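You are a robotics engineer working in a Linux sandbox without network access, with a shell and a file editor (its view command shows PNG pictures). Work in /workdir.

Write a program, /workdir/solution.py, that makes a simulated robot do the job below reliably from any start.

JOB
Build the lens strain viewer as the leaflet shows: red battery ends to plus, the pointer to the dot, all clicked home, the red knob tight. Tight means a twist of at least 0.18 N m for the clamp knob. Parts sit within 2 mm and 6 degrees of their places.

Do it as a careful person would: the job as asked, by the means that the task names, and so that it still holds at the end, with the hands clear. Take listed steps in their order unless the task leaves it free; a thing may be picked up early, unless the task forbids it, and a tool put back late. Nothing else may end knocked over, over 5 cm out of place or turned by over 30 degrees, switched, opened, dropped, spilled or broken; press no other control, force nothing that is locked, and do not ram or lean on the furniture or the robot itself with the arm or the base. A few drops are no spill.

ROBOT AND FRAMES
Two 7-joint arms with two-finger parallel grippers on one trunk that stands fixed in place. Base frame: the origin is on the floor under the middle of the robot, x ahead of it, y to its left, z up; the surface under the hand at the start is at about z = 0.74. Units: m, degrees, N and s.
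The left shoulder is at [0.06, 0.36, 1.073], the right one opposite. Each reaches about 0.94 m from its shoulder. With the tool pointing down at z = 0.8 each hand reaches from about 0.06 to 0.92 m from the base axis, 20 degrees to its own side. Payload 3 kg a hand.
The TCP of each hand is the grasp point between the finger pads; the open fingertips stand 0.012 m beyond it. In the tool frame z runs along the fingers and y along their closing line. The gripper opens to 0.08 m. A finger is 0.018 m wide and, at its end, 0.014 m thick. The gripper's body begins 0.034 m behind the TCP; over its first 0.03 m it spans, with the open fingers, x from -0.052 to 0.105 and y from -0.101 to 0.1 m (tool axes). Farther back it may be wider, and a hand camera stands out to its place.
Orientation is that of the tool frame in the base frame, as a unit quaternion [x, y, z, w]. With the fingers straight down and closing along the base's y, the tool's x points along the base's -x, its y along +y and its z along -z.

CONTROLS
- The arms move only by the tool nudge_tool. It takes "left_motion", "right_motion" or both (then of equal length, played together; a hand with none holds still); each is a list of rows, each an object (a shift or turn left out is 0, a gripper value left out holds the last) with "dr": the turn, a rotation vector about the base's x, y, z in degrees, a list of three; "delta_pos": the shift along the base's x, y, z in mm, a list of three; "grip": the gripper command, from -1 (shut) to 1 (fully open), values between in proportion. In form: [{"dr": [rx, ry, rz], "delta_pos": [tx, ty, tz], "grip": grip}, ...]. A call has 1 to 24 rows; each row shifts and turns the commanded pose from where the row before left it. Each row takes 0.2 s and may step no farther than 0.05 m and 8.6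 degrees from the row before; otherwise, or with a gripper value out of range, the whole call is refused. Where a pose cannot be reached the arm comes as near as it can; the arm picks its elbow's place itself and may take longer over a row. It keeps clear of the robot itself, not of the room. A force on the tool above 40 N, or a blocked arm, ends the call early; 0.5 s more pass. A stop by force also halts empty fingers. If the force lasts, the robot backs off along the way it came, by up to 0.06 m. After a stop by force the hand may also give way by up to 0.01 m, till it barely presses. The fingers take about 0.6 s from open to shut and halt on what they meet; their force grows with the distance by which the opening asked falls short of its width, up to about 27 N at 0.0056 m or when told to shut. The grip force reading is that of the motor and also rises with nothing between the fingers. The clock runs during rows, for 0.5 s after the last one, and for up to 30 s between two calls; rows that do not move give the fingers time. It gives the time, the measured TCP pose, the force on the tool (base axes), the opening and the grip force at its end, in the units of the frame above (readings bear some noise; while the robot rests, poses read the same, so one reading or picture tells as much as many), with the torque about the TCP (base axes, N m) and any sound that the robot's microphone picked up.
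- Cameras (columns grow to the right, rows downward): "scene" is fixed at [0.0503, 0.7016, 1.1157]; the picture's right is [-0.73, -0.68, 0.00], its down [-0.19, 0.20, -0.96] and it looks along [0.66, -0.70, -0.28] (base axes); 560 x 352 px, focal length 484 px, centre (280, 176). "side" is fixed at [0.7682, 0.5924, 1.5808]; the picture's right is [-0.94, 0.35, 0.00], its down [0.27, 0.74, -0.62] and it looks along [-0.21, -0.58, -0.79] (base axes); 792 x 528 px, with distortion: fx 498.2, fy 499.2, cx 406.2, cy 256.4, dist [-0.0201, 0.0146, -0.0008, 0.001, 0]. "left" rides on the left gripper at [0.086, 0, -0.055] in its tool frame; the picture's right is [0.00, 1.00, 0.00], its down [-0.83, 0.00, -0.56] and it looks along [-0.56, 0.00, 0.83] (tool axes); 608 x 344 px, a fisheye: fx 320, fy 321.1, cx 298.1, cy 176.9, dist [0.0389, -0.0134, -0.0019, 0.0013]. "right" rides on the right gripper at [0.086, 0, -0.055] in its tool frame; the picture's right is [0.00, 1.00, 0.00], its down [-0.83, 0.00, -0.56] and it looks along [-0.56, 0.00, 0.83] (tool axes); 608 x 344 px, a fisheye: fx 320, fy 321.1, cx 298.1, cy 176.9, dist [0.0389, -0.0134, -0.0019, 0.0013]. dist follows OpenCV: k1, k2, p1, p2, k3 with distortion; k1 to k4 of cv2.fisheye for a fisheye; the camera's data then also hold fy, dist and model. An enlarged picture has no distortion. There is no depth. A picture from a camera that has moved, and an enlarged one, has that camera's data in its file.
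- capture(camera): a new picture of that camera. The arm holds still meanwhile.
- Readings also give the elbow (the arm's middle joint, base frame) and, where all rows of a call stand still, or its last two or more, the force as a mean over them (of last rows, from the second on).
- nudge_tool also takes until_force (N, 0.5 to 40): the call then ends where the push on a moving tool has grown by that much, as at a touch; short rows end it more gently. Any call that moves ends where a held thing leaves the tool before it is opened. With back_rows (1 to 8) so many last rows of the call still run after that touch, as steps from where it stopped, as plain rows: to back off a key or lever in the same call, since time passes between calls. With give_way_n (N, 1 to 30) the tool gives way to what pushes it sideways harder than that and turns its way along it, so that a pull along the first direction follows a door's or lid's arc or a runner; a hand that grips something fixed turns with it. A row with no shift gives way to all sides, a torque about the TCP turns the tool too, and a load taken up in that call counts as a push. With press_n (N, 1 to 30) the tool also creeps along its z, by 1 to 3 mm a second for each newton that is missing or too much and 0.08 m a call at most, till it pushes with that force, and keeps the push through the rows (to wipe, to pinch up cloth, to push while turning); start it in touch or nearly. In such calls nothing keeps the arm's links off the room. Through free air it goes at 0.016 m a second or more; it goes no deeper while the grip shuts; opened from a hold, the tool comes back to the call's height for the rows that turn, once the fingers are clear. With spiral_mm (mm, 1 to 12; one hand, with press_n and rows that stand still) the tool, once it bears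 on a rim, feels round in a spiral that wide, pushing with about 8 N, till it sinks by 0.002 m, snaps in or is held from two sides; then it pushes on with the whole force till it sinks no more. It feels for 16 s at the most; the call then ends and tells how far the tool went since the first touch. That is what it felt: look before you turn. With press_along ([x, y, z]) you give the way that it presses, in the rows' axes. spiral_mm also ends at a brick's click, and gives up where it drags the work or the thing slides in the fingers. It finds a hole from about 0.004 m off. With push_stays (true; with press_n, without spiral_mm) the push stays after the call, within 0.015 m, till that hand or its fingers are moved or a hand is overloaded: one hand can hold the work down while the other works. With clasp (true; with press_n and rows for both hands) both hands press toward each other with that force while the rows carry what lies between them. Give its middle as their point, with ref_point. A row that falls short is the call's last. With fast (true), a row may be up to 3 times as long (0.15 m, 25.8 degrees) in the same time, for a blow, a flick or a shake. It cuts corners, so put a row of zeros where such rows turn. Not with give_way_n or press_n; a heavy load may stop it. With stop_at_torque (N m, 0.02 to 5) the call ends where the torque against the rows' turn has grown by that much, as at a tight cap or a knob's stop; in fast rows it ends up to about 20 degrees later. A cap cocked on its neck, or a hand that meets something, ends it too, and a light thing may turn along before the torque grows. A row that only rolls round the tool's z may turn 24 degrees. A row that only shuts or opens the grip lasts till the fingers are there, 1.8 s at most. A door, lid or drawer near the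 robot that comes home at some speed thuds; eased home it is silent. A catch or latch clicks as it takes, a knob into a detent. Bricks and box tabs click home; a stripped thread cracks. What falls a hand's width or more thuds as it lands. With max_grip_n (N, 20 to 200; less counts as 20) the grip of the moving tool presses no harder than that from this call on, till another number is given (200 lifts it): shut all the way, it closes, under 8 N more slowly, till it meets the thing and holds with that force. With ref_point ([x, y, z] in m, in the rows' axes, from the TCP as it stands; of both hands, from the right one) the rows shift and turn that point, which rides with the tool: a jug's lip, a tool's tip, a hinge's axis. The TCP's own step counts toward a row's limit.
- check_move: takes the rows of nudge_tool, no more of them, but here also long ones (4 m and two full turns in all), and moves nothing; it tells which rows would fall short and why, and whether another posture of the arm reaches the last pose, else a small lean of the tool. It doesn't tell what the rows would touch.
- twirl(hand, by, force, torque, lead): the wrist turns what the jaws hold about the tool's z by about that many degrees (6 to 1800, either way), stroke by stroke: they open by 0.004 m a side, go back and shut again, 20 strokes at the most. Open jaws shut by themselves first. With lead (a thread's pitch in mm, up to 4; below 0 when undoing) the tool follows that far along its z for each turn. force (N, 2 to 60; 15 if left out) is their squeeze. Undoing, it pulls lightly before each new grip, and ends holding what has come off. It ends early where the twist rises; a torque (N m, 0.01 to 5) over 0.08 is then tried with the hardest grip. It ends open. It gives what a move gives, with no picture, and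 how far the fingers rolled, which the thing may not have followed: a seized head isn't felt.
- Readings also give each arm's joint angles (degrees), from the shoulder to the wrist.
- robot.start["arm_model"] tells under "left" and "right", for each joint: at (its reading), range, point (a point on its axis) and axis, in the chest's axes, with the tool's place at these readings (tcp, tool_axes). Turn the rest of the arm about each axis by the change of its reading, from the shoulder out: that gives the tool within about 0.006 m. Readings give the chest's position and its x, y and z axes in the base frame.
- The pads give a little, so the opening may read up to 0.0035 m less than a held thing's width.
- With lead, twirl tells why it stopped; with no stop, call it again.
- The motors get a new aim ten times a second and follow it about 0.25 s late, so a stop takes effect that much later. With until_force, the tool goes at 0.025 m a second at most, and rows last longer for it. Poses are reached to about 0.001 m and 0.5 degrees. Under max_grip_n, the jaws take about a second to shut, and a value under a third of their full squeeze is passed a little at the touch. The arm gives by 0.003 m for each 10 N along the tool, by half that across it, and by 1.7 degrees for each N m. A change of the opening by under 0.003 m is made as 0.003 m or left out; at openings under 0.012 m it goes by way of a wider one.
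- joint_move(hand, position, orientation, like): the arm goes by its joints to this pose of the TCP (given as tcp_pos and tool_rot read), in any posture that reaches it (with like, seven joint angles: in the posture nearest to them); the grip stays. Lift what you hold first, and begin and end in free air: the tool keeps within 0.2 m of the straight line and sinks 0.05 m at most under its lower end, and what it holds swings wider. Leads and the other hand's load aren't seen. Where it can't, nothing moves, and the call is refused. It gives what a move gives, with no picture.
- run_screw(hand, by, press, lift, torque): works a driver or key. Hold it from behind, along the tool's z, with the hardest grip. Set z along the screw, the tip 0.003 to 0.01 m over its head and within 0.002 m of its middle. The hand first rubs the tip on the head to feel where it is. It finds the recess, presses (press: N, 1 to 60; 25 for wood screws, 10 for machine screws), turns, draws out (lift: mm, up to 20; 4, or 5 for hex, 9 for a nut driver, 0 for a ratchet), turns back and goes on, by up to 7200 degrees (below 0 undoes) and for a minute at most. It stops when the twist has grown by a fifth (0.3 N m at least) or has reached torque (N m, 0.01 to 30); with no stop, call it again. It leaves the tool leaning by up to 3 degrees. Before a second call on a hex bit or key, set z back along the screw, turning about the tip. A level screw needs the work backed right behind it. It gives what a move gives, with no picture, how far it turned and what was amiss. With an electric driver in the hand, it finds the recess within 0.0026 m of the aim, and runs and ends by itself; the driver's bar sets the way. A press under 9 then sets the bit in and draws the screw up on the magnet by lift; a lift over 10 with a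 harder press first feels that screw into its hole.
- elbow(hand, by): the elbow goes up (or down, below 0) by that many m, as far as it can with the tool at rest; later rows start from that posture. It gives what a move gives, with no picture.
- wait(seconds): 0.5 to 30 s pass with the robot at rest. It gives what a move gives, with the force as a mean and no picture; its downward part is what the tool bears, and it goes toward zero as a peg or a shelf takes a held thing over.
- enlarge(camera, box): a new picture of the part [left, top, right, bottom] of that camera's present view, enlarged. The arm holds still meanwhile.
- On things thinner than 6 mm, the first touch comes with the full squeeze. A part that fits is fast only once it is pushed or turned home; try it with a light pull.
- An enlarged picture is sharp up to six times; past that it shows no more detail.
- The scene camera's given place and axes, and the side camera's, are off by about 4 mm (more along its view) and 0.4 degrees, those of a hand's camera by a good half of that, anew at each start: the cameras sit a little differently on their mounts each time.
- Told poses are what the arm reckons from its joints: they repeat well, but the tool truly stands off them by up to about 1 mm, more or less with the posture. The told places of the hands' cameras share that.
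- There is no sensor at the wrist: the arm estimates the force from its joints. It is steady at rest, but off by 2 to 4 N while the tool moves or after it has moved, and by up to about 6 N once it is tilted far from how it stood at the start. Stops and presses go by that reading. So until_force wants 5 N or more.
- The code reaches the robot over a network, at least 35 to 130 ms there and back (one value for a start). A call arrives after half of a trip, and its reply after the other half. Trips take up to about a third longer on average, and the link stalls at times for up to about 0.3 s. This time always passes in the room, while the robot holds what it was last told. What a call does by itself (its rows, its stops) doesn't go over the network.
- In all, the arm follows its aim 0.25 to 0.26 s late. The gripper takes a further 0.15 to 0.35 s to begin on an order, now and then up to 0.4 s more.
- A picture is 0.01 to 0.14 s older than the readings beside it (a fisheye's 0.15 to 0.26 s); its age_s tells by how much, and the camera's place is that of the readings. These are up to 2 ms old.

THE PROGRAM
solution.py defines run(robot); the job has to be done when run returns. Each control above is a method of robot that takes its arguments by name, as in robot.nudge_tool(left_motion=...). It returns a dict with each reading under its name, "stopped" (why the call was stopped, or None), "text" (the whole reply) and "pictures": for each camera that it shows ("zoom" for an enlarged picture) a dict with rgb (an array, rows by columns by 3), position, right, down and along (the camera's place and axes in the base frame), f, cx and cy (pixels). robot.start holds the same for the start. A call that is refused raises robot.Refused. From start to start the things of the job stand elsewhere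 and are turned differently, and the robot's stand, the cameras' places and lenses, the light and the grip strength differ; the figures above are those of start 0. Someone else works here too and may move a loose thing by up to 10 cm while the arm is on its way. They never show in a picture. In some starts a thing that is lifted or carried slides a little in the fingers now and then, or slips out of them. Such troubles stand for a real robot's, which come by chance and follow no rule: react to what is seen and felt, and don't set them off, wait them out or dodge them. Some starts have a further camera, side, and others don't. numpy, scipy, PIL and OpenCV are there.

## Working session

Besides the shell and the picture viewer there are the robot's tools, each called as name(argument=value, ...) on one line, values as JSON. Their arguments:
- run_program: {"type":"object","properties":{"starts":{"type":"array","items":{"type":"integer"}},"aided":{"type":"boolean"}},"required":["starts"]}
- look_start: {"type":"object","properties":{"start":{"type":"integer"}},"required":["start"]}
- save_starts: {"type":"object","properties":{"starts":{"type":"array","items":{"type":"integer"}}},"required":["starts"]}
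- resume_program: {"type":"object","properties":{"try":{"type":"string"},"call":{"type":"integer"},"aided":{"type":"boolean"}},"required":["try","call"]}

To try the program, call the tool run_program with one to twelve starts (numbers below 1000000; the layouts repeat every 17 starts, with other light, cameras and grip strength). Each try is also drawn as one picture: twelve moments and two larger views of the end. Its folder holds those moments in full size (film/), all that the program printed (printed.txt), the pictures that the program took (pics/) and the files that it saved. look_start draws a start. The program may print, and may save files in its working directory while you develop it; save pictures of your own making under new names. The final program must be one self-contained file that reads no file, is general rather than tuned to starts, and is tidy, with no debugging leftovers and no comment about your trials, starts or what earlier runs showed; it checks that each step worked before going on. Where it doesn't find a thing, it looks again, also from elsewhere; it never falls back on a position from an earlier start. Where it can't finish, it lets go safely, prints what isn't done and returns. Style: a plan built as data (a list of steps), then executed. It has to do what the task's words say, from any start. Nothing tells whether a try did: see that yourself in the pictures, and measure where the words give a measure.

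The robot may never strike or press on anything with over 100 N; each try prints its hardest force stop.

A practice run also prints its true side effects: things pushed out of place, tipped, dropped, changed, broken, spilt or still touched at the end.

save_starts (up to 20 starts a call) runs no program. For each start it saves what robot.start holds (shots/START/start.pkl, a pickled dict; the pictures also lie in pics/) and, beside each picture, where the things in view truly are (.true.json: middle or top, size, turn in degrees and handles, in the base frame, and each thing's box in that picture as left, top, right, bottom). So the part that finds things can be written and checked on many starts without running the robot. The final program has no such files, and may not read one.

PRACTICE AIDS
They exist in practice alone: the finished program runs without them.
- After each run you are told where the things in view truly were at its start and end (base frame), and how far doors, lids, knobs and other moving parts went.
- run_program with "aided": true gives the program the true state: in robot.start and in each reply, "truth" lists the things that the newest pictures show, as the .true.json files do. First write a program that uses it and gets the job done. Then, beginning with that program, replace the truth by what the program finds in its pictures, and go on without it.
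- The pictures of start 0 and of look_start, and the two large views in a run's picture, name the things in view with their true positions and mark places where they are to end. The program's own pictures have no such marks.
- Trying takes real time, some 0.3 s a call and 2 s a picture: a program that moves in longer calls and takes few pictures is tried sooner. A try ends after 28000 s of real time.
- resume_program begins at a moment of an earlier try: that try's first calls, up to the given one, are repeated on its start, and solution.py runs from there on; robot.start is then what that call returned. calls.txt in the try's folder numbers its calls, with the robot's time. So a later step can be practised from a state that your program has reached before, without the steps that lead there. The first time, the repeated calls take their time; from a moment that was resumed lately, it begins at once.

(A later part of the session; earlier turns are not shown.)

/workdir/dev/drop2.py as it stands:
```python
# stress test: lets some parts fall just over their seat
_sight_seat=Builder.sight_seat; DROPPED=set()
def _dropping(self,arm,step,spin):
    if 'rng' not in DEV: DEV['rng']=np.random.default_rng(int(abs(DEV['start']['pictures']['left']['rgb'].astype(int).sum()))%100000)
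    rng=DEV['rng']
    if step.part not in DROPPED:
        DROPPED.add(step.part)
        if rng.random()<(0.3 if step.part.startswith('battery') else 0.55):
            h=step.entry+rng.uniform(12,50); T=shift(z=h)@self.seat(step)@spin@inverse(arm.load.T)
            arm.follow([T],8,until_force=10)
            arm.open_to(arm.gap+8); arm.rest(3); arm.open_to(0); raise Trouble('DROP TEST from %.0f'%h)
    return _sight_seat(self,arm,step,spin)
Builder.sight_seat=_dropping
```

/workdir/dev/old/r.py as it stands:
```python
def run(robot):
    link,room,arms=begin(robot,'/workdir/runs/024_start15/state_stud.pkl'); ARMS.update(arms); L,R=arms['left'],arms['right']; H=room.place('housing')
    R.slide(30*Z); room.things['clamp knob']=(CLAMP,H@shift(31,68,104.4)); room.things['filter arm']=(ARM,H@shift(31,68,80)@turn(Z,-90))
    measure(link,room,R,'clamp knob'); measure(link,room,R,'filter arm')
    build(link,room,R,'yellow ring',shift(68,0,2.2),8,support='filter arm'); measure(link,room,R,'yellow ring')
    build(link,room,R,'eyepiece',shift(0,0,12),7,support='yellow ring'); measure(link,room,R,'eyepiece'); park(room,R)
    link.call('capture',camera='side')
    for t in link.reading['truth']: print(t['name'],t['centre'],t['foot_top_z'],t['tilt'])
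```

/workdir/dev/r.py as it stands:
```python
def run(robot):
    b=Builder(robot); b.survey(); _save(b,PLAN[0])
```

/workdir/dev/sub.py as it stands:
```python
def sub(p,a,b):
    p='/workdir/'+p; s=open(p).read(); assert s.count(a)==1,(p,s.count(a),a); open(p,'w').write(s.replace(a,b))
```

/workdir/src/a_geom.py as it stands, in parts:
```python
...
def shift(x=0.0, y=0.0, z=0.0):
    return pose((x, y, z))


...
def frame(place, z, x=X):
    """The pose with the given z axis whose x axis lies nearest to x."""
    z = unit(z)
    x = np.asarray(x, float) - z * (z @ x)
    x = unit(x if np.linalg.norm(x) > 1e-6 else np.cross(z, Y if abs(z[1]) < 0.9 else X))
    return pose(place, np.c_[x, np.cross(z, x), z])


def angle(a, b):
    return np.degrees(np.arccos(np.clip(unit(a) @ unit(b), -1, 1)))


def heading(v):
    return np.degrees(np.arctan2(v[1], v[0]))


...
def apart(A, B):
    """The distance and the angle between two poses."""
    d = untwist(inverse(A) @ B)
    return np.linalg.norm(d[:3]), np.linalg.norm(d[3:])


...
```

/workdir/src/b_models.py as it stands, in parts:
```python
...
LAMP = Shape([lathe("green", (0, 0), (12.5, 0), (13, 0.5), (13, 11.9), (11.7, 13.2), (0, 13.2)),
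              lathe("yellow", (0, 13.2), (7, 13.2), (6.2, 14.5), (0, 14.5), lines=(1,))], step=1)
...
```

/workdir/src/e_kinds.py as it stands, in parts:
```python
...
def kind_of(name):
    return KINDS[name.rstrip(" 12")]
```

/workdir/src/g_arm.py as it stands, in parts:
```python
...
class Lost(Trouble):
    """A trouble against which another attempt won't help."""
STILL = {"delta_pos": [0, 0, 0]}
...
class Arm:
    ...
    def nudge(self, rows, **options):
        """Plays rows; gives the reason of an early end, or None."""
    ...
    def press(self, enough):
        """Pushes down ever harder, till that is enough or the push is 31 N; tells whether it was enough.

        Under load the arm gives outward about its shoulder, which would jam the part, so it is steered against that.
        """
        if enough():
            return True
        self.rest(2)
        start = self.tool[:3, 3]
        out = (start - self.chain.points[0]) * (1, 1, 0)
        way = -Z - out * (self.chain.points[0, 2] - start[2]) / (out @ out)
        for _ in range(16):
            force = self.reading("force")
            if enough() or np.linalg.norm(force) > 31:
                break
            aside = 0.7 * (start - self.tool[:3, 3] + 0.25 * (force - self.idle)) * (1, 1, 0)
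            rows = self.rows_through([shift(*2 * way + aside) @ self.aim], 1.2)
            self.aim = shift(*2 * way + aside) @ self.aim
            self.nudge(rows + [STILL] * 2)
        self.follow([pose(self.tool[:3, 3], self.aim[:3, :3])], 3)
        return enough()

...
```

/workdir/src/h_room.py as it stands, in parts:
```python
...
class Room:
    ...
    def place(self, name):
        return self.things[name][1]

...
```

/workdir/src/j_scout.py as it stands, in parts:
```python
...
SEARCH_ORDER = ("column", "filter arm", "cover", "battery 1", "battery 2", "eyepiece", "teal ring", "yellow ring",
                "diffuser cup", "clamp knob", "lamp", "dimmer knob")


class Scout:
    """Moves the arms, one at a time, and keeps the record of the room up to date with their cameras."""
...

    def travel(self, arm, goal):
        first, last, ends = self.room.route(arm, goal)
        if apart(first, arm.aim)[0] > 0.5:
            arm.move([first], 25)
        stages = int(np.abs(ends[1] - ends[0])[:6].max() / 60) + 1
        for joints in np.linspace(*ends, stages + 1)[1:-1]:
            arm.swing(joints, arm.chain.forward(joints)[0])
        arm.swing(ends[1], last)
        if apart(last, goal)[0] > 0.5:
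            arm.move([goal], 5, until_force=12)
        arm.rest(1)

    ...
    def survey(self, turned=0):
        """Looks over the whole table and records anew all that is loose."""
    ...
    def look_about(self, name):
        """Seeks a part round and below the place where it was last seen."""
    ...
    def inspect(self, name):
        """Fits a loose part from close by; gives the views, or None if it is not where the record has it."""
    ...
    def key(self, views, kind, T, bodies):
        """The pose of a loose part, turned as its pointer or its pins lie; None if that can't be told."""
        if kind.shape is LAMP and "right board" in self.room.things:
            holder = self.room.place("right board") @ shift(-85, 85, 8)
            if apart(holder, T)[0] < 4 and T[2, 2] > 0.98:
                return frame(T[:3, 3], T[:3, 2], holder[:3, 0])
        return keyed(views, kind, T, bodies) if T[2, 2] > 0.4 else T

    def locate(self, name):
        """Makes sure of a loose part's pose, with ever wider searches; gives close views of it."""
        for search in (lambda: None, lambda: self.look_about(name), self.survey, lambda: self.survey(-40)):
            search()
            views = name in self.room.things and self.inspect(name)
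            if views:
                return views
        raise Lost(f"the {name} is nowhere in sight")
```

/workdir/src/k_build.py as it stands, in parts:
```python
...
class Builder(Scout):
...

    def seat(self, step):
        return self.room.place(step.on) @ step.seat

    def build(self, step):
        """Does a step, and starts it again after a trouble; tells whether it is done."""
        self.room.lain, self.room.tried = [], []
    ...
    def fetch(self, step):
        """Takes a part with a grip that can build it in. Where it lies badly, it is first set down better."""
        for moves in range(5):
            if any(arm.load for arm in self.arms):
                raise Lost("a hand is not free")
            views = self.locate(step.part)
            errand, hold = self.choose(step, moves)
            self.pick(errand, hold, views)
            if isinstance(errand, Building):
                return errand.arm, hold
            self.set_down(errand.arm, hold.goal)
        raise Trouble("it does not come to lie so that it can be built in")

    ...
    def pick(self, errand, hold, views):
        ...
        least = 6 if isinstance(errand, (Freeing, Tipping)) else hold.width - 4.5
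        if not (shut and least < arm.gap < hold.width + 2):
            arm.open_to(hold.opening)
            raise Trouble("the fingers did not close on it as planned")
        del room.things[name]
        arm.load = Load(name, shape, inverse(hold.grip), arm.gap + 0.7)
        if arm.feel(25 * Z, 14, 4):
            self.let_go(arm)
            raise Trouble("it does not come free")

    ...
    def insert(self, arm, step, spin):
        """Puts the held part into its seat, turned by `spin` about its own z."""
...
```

```bash
cd /workdir && cp -r src dev/old/src_046 && python - <<'E'
import sys; sys.path.insert(0,'dev')
from sub import sub
sub('src/j_scout.py','''                "diffuser cup", "clamp knob", "lamp", "dimmer knob")
''','''                "diffuser cup", "clamp knob", "lamp", "dimmer knob")
# Where the lamp can stand upright with its pins in two holes, which then set its heading.
LAMP_HOLDERS = {"right board": shift(-85, 85, 8), "housing": shift(31, 0, 12.9)}
''')
sub('src/j_scout.py','''        if kind.shape is LAMP and "right board" in self.room.things:
            holder = self.room.place("right board") @ shift(-85, 85, 8)
            if apart(holder, T)[0] < 4 and T[2, 2] > 0.98:
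                return frame(T[:3, 3], T[:3, 2], holder[:3, 0])
''','''        holders = [self.room.place(name) @ at for name, at in LAMP_HOLDERS.items() if name in self.room.things]
        for holder in holders:
            if kind.shape is LAMP and apart(holder, T)[0] < 4 and angle(T[:3, 2], Z) < 6:
                return frame(T[:3, 3], T[:3, 2], holder[:3, 0])
''')
sub('src/j_scout.py','''    def locate(self, name):
        """Makes sure of a loose part's pose, with ever wider searches; gives close views of it."""
        for search in (lambda: None, lambda: self.look_about(name), self.survey, lambda: self.survey(-40)):
            search()
            views = name in self.room.things and self.inspect(name)
            if views:
                return views
        raise Lost(f"the {name} is nowhere in sight")
''','''    def locate(self, step):
        """Makes sure of a loose part's pose, with ever wider searches; gives close views of it.

        A part that has fallen into its own seat may not stand out by its colour, so that place gets a look of its own.
        """
        name, things = step.part, self.room.things
        for search in (lambda: None, lambda: self.look_about(name), self.survey,
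                       lambda: things.update({name: (kind_of(name).shape, self.seat(step))}), lambda: self.survey(-40)):
            search()
            views = name in things and self.inspect(name)
            if views:
                return views
        raise Lost(f"the {name} is nowhere in sight")
''')
sub('src/k_build.py','''    def seat(self, step):
        return self.room.place(step.on) @ step.seat

''','')
sub('src/j_scout.py','''    def travel(self, arm, goal):
''','''    def seat(self, step):
        return self.room.place(step.on) @ step.seat

    def travel(self, arm, goal):
''')
sub('src/k_build.py','views = self.locate(step.part)','views = self.locate(step)')
sub('src/k_build.py','"it does not come free"','"it did not come up with the hand"')
sub('src/g_arm.py','''            self.nudge(rows + [STILL] * 2)
        self.follow''','''            if self.nudge(rows + [STILL] * 2):
                break
        self.follow''')
E
dev/mk.sh dev/drop2.py && python -c "import solution" && cat src/[a-y]_*.py | awk 'length>120'; cat src/i_grip.py; cat dev/sm.py
```

```text
# ---------------------------------------------------------------- choosing a grip

# The tool in the part's frame, the opening on the part and on the way to it, and where the part is to go.
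Hold = namedtuple("Hold", "grip width opening goal price")
LEANS = {lean: turn(Y, 180 + lean) for lean in range(-180, 180, 6)}


def way_in(tool):
    """The direction, as near to straight down as can be, in which the open fingers pass a part."""
    return unit(-Z + tool[:3, 1] * tool[2, 1])


def awkward(arm, tool):
    """A small price for turning the hand away from the middle of its range."""
    return abs(wrap(heading(tool[:3, 1]) - 90 + 45 * arm.out)) / 30


def true_grips(kind, T):
    """Gives (price, grasp, lean, grip) for the grips across a part's axis at which the fingers point down."""
    level = turn(Z, heading(T[2, :2]) if kind.round and np.hypot(*T[2, :2]) > 0.06 else 0)
    for spin, (lean, leaning) in product(np.arange(0, 360, kind.spin), LEANS.items()):
        axes = level @ turn(Z, spin) @ leaning
        tool = T @ axes
        if tool[2, 2] < -0.55 and abs(tool[2, 1]) < 0.45:
            price = 0.2 * angle(tool[:3, 2], -Z) + 40 * abs(tool[2, 1])
            for grasp, (back, more) in product(kind.grasps, ((0, 0), (1.5, 7), (3, 18))):
                grip = pose(apply(level, grasp.point) - (grasp.depth + back) * axes[:3, 2], axes[:3, :3])
                yield price + grasp.price + more, grasp, lean, grip


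def rough_grips(shape, T, pitches):
    """Gives (price, width, grip) for grips from any side, where the fingers meet a part on nearly opposite points."""
    points, length = apply(T, shape.points), np.ptp(shape.points[:, 0])
    places = apply(T, shape.middle + np.outer((0, -0.36, 0.36) if length > 80 else [0], length * X))
    for place, yaw, pitch, aside, depth in product(places, range(0, 360, 8), pitches, (0, 3, -3, 6, -6), (5, 8)):
        tool = upright(place, yaw, pitch) @ shift(aside, 0, -depth)
        between = apply(inverse(tool), points)
        between = between[(np.abs(between[:, 0]) < 9) & (np.abs(between[:, 2] - 3) < 9)]
        if len(between) > 20 and np.ptp(between[:, 1]) < 72:
            low, high = between[:, 1].min(), between[:, 1].max()
            left, right = (between[np.abs(between[:, 1] - end) < 0.7] for end in (low, high))
            price = angle(right.mean(0) - left.mean(0), Y) + 40 / min(len(left), len(right))
            yield price + 0.3 * abs(pitch) + 3 * abs(aside) + 2 * (depth - 5), high - low, \
                inverse(T) @ tool @ shift(y=(low + high) / 2)


def opening_for(room, arm, name, grip, width, margin):
    """The widest handy opening with which the hand can come to a grip, and a price for the lack of space; or None."""
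    shape, T = room.things[name]
    tool = T @ grip
    if room.hand_space(tool, width, name) < margin or shape.distance(apply(grip, PALM.points)).min() < 2:
        return None
    way = [shift(*-back * way_in(tool)) @ tool for back in (0, 3, 14, 26, 40)]
    for play, price in ((9, 0), (6, 5), (4, 12), (2.5, 25)):
        opening = min(80, width + 2 * play)
        if all(room.hand_space(each, opening, name) > margin
               and shape.distance(apply(inverse(T) @ each, finger_points(opening))).min() > 1 for each in way):
            reached = all(room.posture(arm, each) is not None for each in (way[0], way[-1])) \
                and room.open_above(way[-1], opening, name)
            return (opening, price + 6 * max(0, 3.5 - room.hand_space(way[1], opening, name))) if reached else None
    return None


def choose_hold(errand, margin):
    """The cheapest hold with which an errand can be done, or None. Tool poses that were tried before cost more."""
    room, arm, name = errand.room, errand.arm, errand.name

    def extra(grip):
        tool = room.place(name) @ grip
        return awkward(arm, tool) + 30 * sum(d < 12 and a < 14 for d, a in (apart(tool, other) for other in room.tried))

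    options = [(price + extra(grip), width, grip) for price, width, grip in errand.grips() if price < np.inf]
    best = Hold(None, None, None, None, np.inf)
    for price, width, grip in sorted(options, key=lambda option: option[0]):
        if price >= best.price:
            break
        way = opening_for(room, arm, name, grip, width, margin)
        if way:
            opening, tight = way
            more, goal = errand.goal(grip, width, margin, best.price - price - tight)
            if goal is not None:
                best = Hold(grip, width, opening, goal, price + tight + more)
    return best if best.price < np.inf else None


class Errand:
    """What an arm is to do with a part. It puts a price on each grasp, and on each pose at which the part may end."""
    margin = 1.0

    def __init__(self, room, arm, name):
        self.room, self.arm, self.name, self.kind = room, arm, name, kind_of(name)
        self.known = {}

    def grips(self):
        """Gives (price, width, grip) for each grip that may serve."""
        for price, grasp, lean, grip in true_grips(self.kind, self.room.place(self.name)):
            yield price + self.price(grasp, lean), grasp.width, grip

    def fits(self, tool, width, margin):
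        """Whether the arm can come down to this pose and let go there."""
        key = (tool.round(1) + 0.0).tobytes(), margin
            self.known[key] = self.room.hand_space(tool, width + 5, self.name) > min(margin, self.margin) \
                and all(self.room.posture(self.arm, shift(z=up) @ tool) is not None for up in (0, 70)) \
                and self.room.open_above(tool, width + 5, self.name)

    def goal(self, grip, width, margin, budget=np.inf):
        """The price and the pose of the cheapest end that the hand can reach with this grip."""
        for price, T in sorted(self.goals(grip), key=lambda goal: goal[0]) if budget > 0 else ():
            if price < budget and self.fits(T @ grip, width, margin) and self.leads_on(T):
                return price, T
        return np.inf, None

    def leads_on(self, T):
        return True


class Building(Errand):
    """The errand of taking a part to its seat, with the tool leaning by so much at most."""
    margin = 0.3

    def __init__(self, room, arm, name, seat, lean):
        super().__init__(room, arm, name)
        self.seat, self.lean = seat, lean

    def price(self, grasp, lean):
        tilt = angle(self.seat[:3, 2], Z)
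        lean = min(abs(wrap(lean - tilt)), abs(wrap(lean + tilt)))
        return 0.8 * lean if grasp.price < 20 and lean < self.lean + 1 else np.inf

    def goals(self, grip):
        seat = self.seat if self.kind.period else self.seat @ turn(Z, -heading(grip[:3, 1]))
        for a in np.arange(0, 360, self.kind.period or 15):
            tool = seat @ turn(Z, a) @ grip
            if abs(tool[2, 1]) < 0.02 and tool[2, 2] < -0.5:
                yield awkward(self.arm, tool), seat @ turn(Z, a)


class Moving(Errand):
    """The errand of setting a part down on a free spot near a point, so that it can be taken better from there."""

    def __init__(self, room, arm, name, near):
        super().__init__(room, arm, name)
        self.spots = free_spots(room, arm, name, near)

    def pitches(self, lean):
        """Gives (price, pitch) for the tool at which the part comes down on, or nearly on, a side that it rests on."""
        return [(70 * rank + 2 * abs(off), pitch)
                for rank, tilt in enumerate(self.kind.rests) for off in range(-18, 19, 6)
                for pitch in {wrap(lean + tilt + off), wrap(lean - tilt + off)} if -55 < pitch < 43]

    def price(self, grasp, lean):
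        return min(self.pitches(lean), default=[np.inf])[0]

    def leads_on(self, T):
        """Whether the hand could go on from this pose: stand the part up, or take a long one either way round."""
        middle, lying = apply(T, self.kind.shape.middle), T[2, 2] < 0.5
        if lying and not self.kind.rests[0]:
            tools = [upright(middle + 6 * Z, heading(T[:3, 2]), 48)]
        elif lying or not self.kind.round:
            tools = [upright(middle + 12 * Z, heading(T[:3, 2 if lying else 0]) + a) for a in (0, 180)]
        else:
            tools = []
        return all(self.room.hand_space(tool, 60, self.name) > 1 and self.room.open_above(tool, 60, self.name)
                   and all(self.room.posture(self.arm, shift(z=up) @ tool) is not None for up in (0, 40))
                   for tool in tools)

    def attitudes(self, grip):
        """Gives (further price, attitude) for the tool as it sets the part down, at whatever heading."""
        lean = round(heading((-grip[2, 2], grip[2, 0])))
        return [(price - self.price(None, lean), turn(Y, 180 + pitch)) for price, pitch in self.pitches(lean)]

    def goals(self, grip):
        for (price, attitude), yaw in product(self.attitudes(grip), range(0, 360, 45)):
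            T = turn(Z, yaw) @ attitude @ inverse(grip)
            low = np.r_[apply(T, self.kind.shape.middle)[:2], apply(T, self.kind.shape.points)[:, 2].min()]
            for rank, spot in enumerate(self.spots):
                goal = shift(*spot - low) @ T
                again = sum(close_to(goal, before, 40, 25) for before in self.room.lain)
                yield price + 3 * rank + 20 * again + awkward(self.arm, T @ grip), goal


class Freeing(Moving):
    """The errand of taking a hemmed-in part with whatever grip there is space for, and setting it down as it lay."""

    def __init__(self, room, arm, name, near):
        super().__init__(room, arm, name, near)
        fresh = [spot for spot in self.spots if all(np.linalg.norm(spot - tool[:3, 3]) > 50 for tool in room.tried)]
        self.spots = fresh or self.spots

    def grips(self):
        return rough_grips(self.kind.shape, self.room.place(self.name), (0, 20, -20, 40))

    def attitudes(self, grip):
        tool = self.room.place(self.name) @ grip if self.name in self.room.things else self.arm.tool
        return [(0, turn(Y, 180 + heading((-tool[2, 2], tool[2, 0]))))]

    def leads_on(self, T):
        return True


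class Tipping(Moving):
    """The errand of turning a flat part that fell on its back or side so far over that it settles the right way up."""
    ATTITUDES = np.array([turn(Y, 180 + pitch) @ turn(X, roll) for pitch in range(-72, 73, 6) for roll in (0, -30, 30)])
    UPS = ATTITUDES[:, 2, :3].T
    HAND_LOWS = (np.r_[PALM.points, finger_points(45)] @ UPS).min(0)

    def prices(self, grip):
        """Prices each attitude by the part's tilt: endless where it might fall back or the hand would touch first."""
        lows = (apply(inverse(grip), self.kind.shape.points) @ self.UPS).min(0)
        tilts = np.degrees(np.arccos(np.clip(grip[2, :3] @ self.UPS, -1, 1)))
        return np.where((lows < self.HAND_LOWS - 6) & (tilts < 78), np.maximum(0.2 * tilts, 2 * tilts - 112), np.inf)

    def grips(self):
        for price, width, grip in rough_grips(self.kind.shape, self.room.place(self.name), (0, -20, 25, 38, 48)):
            yield price + self.prices(grip).min(), width, grip

    def attitudes(self, grip):
        prices = self.prices(grip)
        return [(prices[k] - prices.min(), self.ATTITUDES[k]) for k in np.argsort(prices)[:3]]

    def leads_on(self, T):
        return True


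def free_spots(room, arm, name, near):
    """Flat spots for a part near a point, with space round them, and away from tall things that cramp the hand."""
    shape = kind_of(name).shape
    spots = grid(*(np.arange(a, b, 20.0) for a, b in zip(room.area.min(0), room.area.max(0))), [TABLE_HEIGHT])
    reach = np.linalg.norm(spots[:, :2] - arm.chain.points[0, :2], axis=1)
    spots = spots[(reach > 400) & (reach < 680)]
    space = np.array([cv2.pointPolygonTest(room.area, (float(x), float(y)), True) - 20 for x, y, _ in spots])
    for board, place in (body for body in room.bodies() if body[0] in (LEFT_BOARD, RIGHT_BOARD)):
        inside = 125 - np.abs(apply(inverse(place), spots)[:, :2]).max(1)
        spots[inside > 0, 2] = place[2, 3]
        space = np.minimum(space, np.abs(inside) + 15)
    points = np.concatenate([apply(place, other.points) for other, place in room.bodies(name)])
    low, tall = (KDTree(np.r_[points[points[:, 2] > TABLE_HEIGHT + height, :2], [(0, 0)]]).query(spots[:, :2])[0]
                 for height in (13, 55))
    space = np.minimum(space, low) - shape.reach
    headroom = np.min([tall + 50, spots[:, 1] - room.area[:, 1].min(), room.area[:, 1].max() - spots[:, 1]], 0)
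    worth = np.minimum(space, 50) + 0.4 * np.minimum(headroom, 190) - 0.06 * np.linalg.norm(spots - near, axis=1)
    chosen = []
    for k in np.argsort(-worth):
        if space[k] > 10 and len(chosen) < 5 and all(np.linalg.norm(spots[k] - c) > 70 for c in chosen):
            chosen.append(spots[k])
    return chosen
"""compact summary of run logs: python dev/sm.py 030 031 ..."""
import sys,glob,re
for r in sys.argv[1:]:
  for d in sorted(glob.glob('/workdir/runs/%s*'%r)):
    L=open(d+'/log.txt').read().split('\n'); out=[]; part=''; built=0; real=''
    for l in L:
        m=re.match(r'\[(\d+) (\d+)\]\s+(.*)',l)
        if not m: continue
        c,t,s=m.groups(); keep=None
        if s.startswith('====='): part=s[6:].split(' real')[0]; real=s.split('real')[1]
        elif s.startswith('##'):
            if 'built in' in s and 'does not' not in s: built+=1
            else: keep=s
        elif 'MISSING' in s or 'False' in s: keep=s.split(' [')[0] if s.startswith(('push','calib')) else re.sub(r'\] \[.*',']',s)
        elif s.startswith('choose'):
            if 'Moving' in s or 'Freeing' in s or float(re.search(r'price (\S+)',s).group(1))>55: keep=s
        elif s.startswith('!'):
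            if 'leant' in s or ('stopped' in s and 'as was asked' not in s and 'torque asked' not in s and 'it sank' not in s) or ('heard' in s and 'heard: snap' not in s): keep=s[:200]
        elif s.startswith('fit'):
            w=s.split(); v=[float(x) for x in re.search(r'\[(.*)\]',s).group(1).split()]
            if float(w[3])<0.62 or max(map(abs,v[:3]))>2.2 or max(map(abs,v[3:]))>4: keep=s
        elif s.startswith(('inspect','spot','confirmed')) and 'err' in s:
            v=[float(x) for x in re.search(r'err \[(.*?)\]',s).group(1).split()]; a,b=re.findall(r'tilt (\d+)',s)
            if max(map(abs,v))>(3.5 if s.startswith('spot') else 2) or (abs(int(a)-int(b))>8 and 'batt' not in s+part): keep=s
        if keep: out.append('  %s %s| %s'%(c,part[:7],re.sub(r'\s+',' ',keep)))
    print(d.split('/')[-1],'built',built,'real',real); print('\n'.join(out[:40]))
    p=open(d+'/printed.txt').read()
    if 'Traceback' in p: print(p[-700:])
```

run_program(starts=[141,144,140], aided=true)

```text
start 141: the program ran to its end; ended at 1804 s after 1005 calls; force stops 0; side effects: none; picture: runs/047_start141/film.png
truly, at the start (base frame, m): diffuser cup middle [0.638, -0.34, 0.766], turned 43.0 degrees; teal filter ring middle [0.482, -0.317, 0.758], turned 75.0 degrees; filter arm middle [0.602, 0.416, 0.771], turned -85.0 degrees; yellow filter ring middle [0.67, -0.214, 0.761], turned -155.0 degrees; eyepiece middle [0.535, -0.22, 0.766], turned 80.0 degrees; battery middle [0.509, 0.149, 0.747], turned 37.0 degrees; battery middle [0.362, 0.402, 0.747], turned -139.0 degrees; battery cover middle [0.529, 0.314, 0.761], turned -91.0 degrees; lamp module middle [0.527, -0.11, 0.763], turned -58.0 degrees; square column middle [0.608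, 0.294, 0.821], turned -85.0 degrees; clamp knob middle [0.462, -0.155, 0.759], turned 92.0 degrees; dimmer knob middle [0.433, -0.112, 0.752], turned 83.0 degrees; right strain viewer parts board middle [0.568, -0.219, 0.75], turned -96.0 degrees; left strain viewer parts board middle [0.531, 0.368, 0.755], turned -85.0 degrees; viewer housing middle [0.579, 0.055, 0.764], turned -90.0 degrees; strain viewer leaflet middle [0.836, -0.067, 0.873], turned -95.0 degrees
truly, at the end (base frame, m): diffuser cup middle [0.609, 0.055, 0.792], turned 52.0 degrees; teal filter ring middle [0.61, 0.055, 0.804], turned 76.0 degrees; filter arm middle [0.609, 0.083, 0.87], turned -90.0 degrees; yellow filter ring middle [0.609, 0.055, 0.87], turned -142.0 degrees; eyepiece middle [0.609, 0.055, 0.886], turned 84.0 degrees; battery middle [0.54, 0.084, 0.766], turned -90.0 degrees; battery middle [0.541, 0.026, 0.766], turned -90.0 degrees; battery cover middle [0.541, 0.055, 0.783], turned -90.0 degrees; lamp module middle [0.609, 0.055, 0.79], turned -90.0 degrees; square column middle [0.608, 0.123, 0.829], turned -180.0 degrees; clamp knob middle [0.608, 0.123, 0.89], turned 89.0 degrees; dimmer knob middle [0.611, -0.011, 0.786], turned -90.0 degrees
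battery 1: DROP TEST from 53
battery 1: built in
battery 2: the left arm was stopped: stopped (left hand): the held thing left the tool; the commanded pose is now the measured one
battery 2: built in
cover: DROP TEST from 50
cover: built in
dimmer knob: built in
lamp: DROP TEST from 24
lamp: built in
diffuser cup: DROP TEST from 52
diffuser cup: built in
teal ring: DROP TEST from 47
teal ring: built in
column: DROP TEST from 62
column: built in
filter arm: DROP TEST from 56
filter arm: built in
clamp knob: built in
yellow ring: built in
eyepiece: built in

start 144: the program ran to its end; ended at 1894 s after 1030 calls; force stops 0; side effects: none; picture: runs/047_start144/film.png
truly, at the start (base frame, m): diffuser cup middle [0.5, -0.227, 0.766], turned -151.0 degrees; teal filter ring middle [0.678, -0.386, 0.758], turned 148.0 degrees; filter arm middle [0.653, 0.304, 0.771], turned -90.0 degrees; yellow filter ring middle [0.496, -0.341, 0.761], turned 0.0 degrees; eyepiece middle [0.594, -0.37, 0.766], turned 168.0 degrees; battery middle [0.517, 0.164, 0.759], turned -41.0 degrees; battery middle [0.596, 0.18, 0.759], turned -66.0 degrees; battery cover middle [0.563, 0.311, 0.761], turned -90.0 degrees; lamp module middle [0.772, -0.209, 0.751], turned -159.0 degrees; square column middle [0.649, 0.182, 0.821], turned -90.0 degrees; clamp knob middle [0.602, -0.265, 0.759], turned -118.0 degrees; dimmer knob middle [0.668, -0.253, 0.76], turned -24.0 degrees; right strain viewer parts board middle [0.595, -0.279, 0.75], turned -93.0 degrees; left strain viewer parts board middle [0.579, 0.261, 0.755], turned -90.0 degrees; viewer housing middle [0.629, 0.005, 0.764], turned -90.0 degrees; strain viewer leaflet middle [0.91, -0.06, 0.873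], turned -100.0 degrees
truly, at the end (base frame, m): diffuser cup middle [0.659, 0.005, 0.792], turned -142.0 degrees; teal filter ring middle [0.659, 0.005, 0.804], turned 144.0 degrees; filter arm middle [0.66, 0.033, 0.87], turned -90.0 degrees; yellow filter ring middle [0.66, 0.007, 0.87], turned 8.0 degrees; eyepiece middle [0.66, 0.006, 0.886], turned -136.0 degrees; battery middle [0.591, -0.023, 0.766], turned -90.0 degrees; battery middle [0.592, 0.035, 0.767], turned -90.0 degrees; battery cover middle [0.591, 0.006, 0.783], turned -90.0 degrees; lamp module middle [0.659, 0.006, 0.79], turned -90.0 degrees; square column middle [0.66, 0.074, 0.829], turned -90.0 degrees; clamp knob middle [0.66, 0.074, 0.89], turned -132.0 degrees; dimmer knob middle [0.661, -0.06, 0.786], turned -90.0 degrees
battery 1: built in
battery 2: DROP TEST from 64
battery 2: the hand met something on its way down
battery 2: the hand met something on its way down
battery 2: built in
cover: built in
dimmer knob: built in
lamp: DROP TEST from 32
lamp: built in
diffuser cup: DROP TEST from 50
diffuser cup: built in
teal ring: built in
column: built in
filter arm: the left arm was stopped: stopped in row 3 (left hand): the held thing left the tool; the commanded pose is now the measured one
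while freeing the left hand: the filter arm slipped out of the fingers
filter arm: DROP TEST from 54
filter arm: built in
clamp knob: built in
yellow ring: the right arm was stopped: stopped (right hand): the held thing left the tool; the commanded pose is now the measured one
yellow ring: built in
eyepiece: DROP TEST from 33
eyepiece: built in

start 140: the program ran to its end; ended at 1473 s after 890 calls; force stops 0; side effects: none; picture: runs/047_start140/film.png
truly, at the start (base frame, m): diffuser cup middle [0.491, -0.305, 0.766], turned 104.0 degrees; teal filter ring middle [0.474, -0.387, 0.757], turned 112.0 degrees; filter arm middle [0.626, 0.254, 0.771], turned -86.0 degrees; yellow filter ring middle [0.472, -0.21, 0.756], turned 108.0 degrees; eyepiece middle [0.649, -0.453, 0.766], turned 77.0 degrees; battery middle [0.518, 0.325, 0.759], turned -168.0 degrees; battery middle [0.516, 0.271, 0.759], turned -151.0 degrees; battery cover middle [0.513, 0.11, 0.761], turned -156.0 degrees; lamp module middle [0.61, -0.381, 0.763], turned 51.0 degrees; square column middle [0.63, 0.132, 0.821], turned -86.0 degrees; clamp knob middle [0.705, -0.256, 0.759], turned 59.0 degrees; dimmer knob middle [0.705, -0.186, 0.752], turned -3.0 degrees; left strain viewer parts board middle [0.554, 0.207, 0.755], turned -86.0 degrees; right strain viewer parts board middle [0.605, -0.333, 0.75], turned -91.0 degrees; viewer housing middle [0.629, -0.045, 0.764], turned -90.0 degrees
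truly, at the end (base frame, m): diffuser cup middle [0.661, -0.044, 0.792], turned 112.0 degrees; teal filter ring middle [0.661, -0.043, 0.804], turned 158.0 degrees; filter arm middle [0.661, -0.017, 0.87], turned -90.0 degrees; yellow filter ring middle [0.661, -0.044, 0.87], turned -2.0 degrees; eyepiece middle [0.661, -0.044, 0.886], turned 74.0 degrees; battery middle [0.593, -0.015, 0.766], turned -90.0 degrees; battery middle [0.592, -0.073, 0.766], turned -90.0 degrees; battery cover middle [0.593, -0.044, 0.783], turned 90.0 degrees; lamp module middle [0.661, -0.044, 0.79], turned 90.0 degrees; square column middle [0.661, 0.024, 0.829], turned 0.0 degrees; clamp knob middle [0.661, 0.024, 0.89], turned 63.0 degrees; dimmer knob middle [0.662, -0.11, 0.786], turned -90.0 degrees
battery 1: built in
battery 2: it is no longer where it was
battery 2: built in
cover: DROP TEST from 40
cover: built in
dimmer knob: DROP TEST from 25
dimmer knob: built in
lamp: DROP TEST from 40
lamp: built in
diffuser cup: built in
teal ring: built in
column: built in
filter arm: built in
clamp knob: built in
yellow ring: DROP TEST from 43
yellow ring: built in
eyepiece: DROP TEST from 54
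eyepiece: built in
```

```bash
cd /workdir; cat src/[a-y]_*.py > solution.py; python dev/sm.py 047 | cut -c1-170 | head -90
```

```text
047_start140 built 12 real  1433
  112 battery| fit pick #25 0.19 [ 0. 0.7 -0. -0. 0.1 -0.3]
  112 battery| ## battery 2: it is no longer where it was
  119 battery| inspect battery 2 None 1s MISSING
  206 cover| ## cover: DROP TEST from 40
  271 dimmer | choose Moving right 1s price 73 play 18 tilt 6>6 goal [ 596. -267. 764.] tilt 90
  300 dimmer | choose Moving right 3s price 34 play 18 tilt 48>30 goal [ 600. -262. 754.] tilt 12
  354 dimmer | ## dimmer knob: DROP TEST from 25
  433 lamp| ## lamp: DROP TEST from 40
  699 yellow | ## yellow ring: DROP TEST from 43
  746 yellow | lower False height 6.5 off [ 0.1 -0.2]
  790 eyepiec| ## eyepiece: DROP TEST from 54
  800 eyepiec| spot eyepiece [ 20. 47. 74. 101. 128. 155. 182. 209.] #144.. 83s rating 1.09 at [476. -39. 861.] tilt 152 yaw -162 | err [-185.1 5.6 -25.2] true tilt 0 yaw
  809 eyepiec| inspect eyepiece None 2s MISSING
  847 eyepiec| spot eyepiece [20] #149.. 2s rating 0.95 MISSING
  847 eyepiec| spot eyepiece [48, 75, 102, 130] #149.. 41s rating 1.09 at [373. 378. 868.] tilt 141 yaw 177 | err [-288.4 423.4 -18.3] true tilt 0 yaw 75
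  855 eyepiec| inspect eyepiece None 1s MISSING
047_start141 built 12 real  2090
  81 battery| ## battery 1: DROP TEST from 53
  156 battery| choose Freeing left 15s price 11 play 18 tilt 0>0 goal [449. 178. 747.] tilt 90
  194 battery| ! joint_move ['stopped (left hand): the held thing left the tool; the commanded pose is now the measured one']
  194 battery| ## battery 2: the left arm was stopped: stopped (left hand): the held thing left the tool; the commanded pose is now the measured one
  282 cover| ## cover: DROP TEST from 50
  341 dimmer | choose Moving right 5s price 45 play 18 tilt 48>36 goal [ 590. -141. 753.] tilt 6
  434 lamp| ## lamp: DROP TEST from 24
  509 diffuse| ## diffuser cup: DROP TEST from 52
  522 diffuse| spot diffuser cup [ 20. 47. 74. 101.] #90.. 2s rating 0.95 MISSING
  560 diffuse| spot diffuser cup [20] #93.. 18s rating 1.18 at [ 448. -540. 765.] tilt 53 yaw -86 | err [-161.5 -595.4 -27.5] true tilt 0 yaw 52
  560 diffuse| spot diffuser cup [48, 75, 102, 130] #93.. 58s rating 1.18 at [ 448. -540. 765.] tilt 53 yaw -86 | err [-161.5 -595.4 -27.5] true tilt 0 yaw 52
  560 diffuse| inspect diffuser cup None 0s MISSING
  620 teal ri| ## teal ring: DROP TEST from 47
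  700 column| ## column: DROP TEST from 62
  710 column| spot column [ 20. 47. 74. 101. 128. 155. 182. 209.] #130.. 4s rating 0.95 at [610. 297. 821.] tilt 0 yaw 5 | err [ 1.4 174. -9.7] true tilt 0 yaw -90
  716 column| inspect column None 3s MISSING
  754 column| spot column [20] #135.. 8s rating 0.95 at [609. 292. 821.] tilt 0 yaw 5 | err [ 0.3 168.6 -9.7] true tilt 0 yaw -90
  754 column| spot column [48, 75, 102, 130] #135.. 11s rating 0.95 at [609. 292. 821.] tilt 0 yaw 5 | err [ 0.3 168.6 -9.7] true tilt 0 yaw -90
  762 column| inspect column None 3s MISSING
  829 filter | ## filter arm: DROP TEST from 56
  976 eyepiec| lower False height 5.3 off [ 1. -0.1]
047_start144 built 12 real  2349
  52 | spot clamp knob [20] #0.. 8s rating 1.54 at [ 603. -265. 758.] tilt 12 yaw 4 | err [ 1.4 0.3 -1.4] true tilt 0 yaw -118
  108 battery| choose Moving left 5s price 19 play 18 tilt 18>18 goal [483. 89. 747.] tilt 90
  153 battery| ## battery 2: DROP TEST from 64
  214 battery| ## battery 2: the hand met something on its way down
  223 battery| choose Building left 64s price 69 play 5 tilt 5>18 goal [592. 34. 765.] tilt 90
  272 battery| ## battery 2: the hand met something on its way down
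  281 battery| choose Building left 61s price 74 play 5 tilt 31>18 goal [592. 34. 765.] tilt 90
  311 battery| lower False height 9.9 off [0.2 0. ]
  423 lamp| choose Moving right 17s price 159 play 18 tilt 36>36 goal [ 578. -196. 768.] tilt 108
  457 lamp| choose Moving right 5s price 42 play 18 tilt 49>36 goal [ 663. -291. 753.] tilt 6
  505 lamp| ## lamp: DROP TEST from 32
  589 diffuse| ## diffuser cup: DROP TEST from 50
  599 diffuse| spot diffuser cup [ 20. 47. 74. 101.] #114.. 17s rating 0.95 at [506. 7. 829.] tilt 35 yaw 177 | err [-153.3 2.3 37. ] true tilt 0 yaw -141
  608 diffuse| inspect diffuser cup None 1s MISSING
  646 diffuse| spot diffuser cup [20] #119.. 15s rating 1.32 at [479. 616. 758.] tilt 88 yaw -142 | err [-180. 611.5 -34.2] true tilt 0 yaw -141
  646 diffuse| spot diffuser cup [48, 75, 102, 130] #119.. 57s rating 1.32 at [479. 616. 758.] tilt 88 yaw -142 | err [-180. 611.5 -34.2] true tilt 0 yaw -141
  646 diffuse| inspect diffuser cup None 0s MISSING
  777 filter | ! nudge_tool ['stopped in row 3 (left hand): the held thing left the tool; the commanded pose is now the measured one']
  777 filter | ## filter arm: the left arm was stopped: stopped in row 3 (left hand): the held thing left the tool; the commanded pose is now the measured one
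  778 filter | ## while freeing the left hand: the filter arm slipped out of the fingers
  809 filter | ## filter arm: DROP TEST from 54
  880 clamp k| fit sight_support #177 0.61 [ 0.4 0.1 -0.1 0. -0. -0. ]
  913 yellow | ! joint_move ['stopped (right hand): the held thing left the tool; the commanded pose is now the measured one']
  913 yellow | ## yellow ring: the right arm was stopped: stopped (right hand): the held thing left the tool; the commanded pose is now the measured one
  977 eyepiec| ## eyepiece: DROP TEST from 33
```

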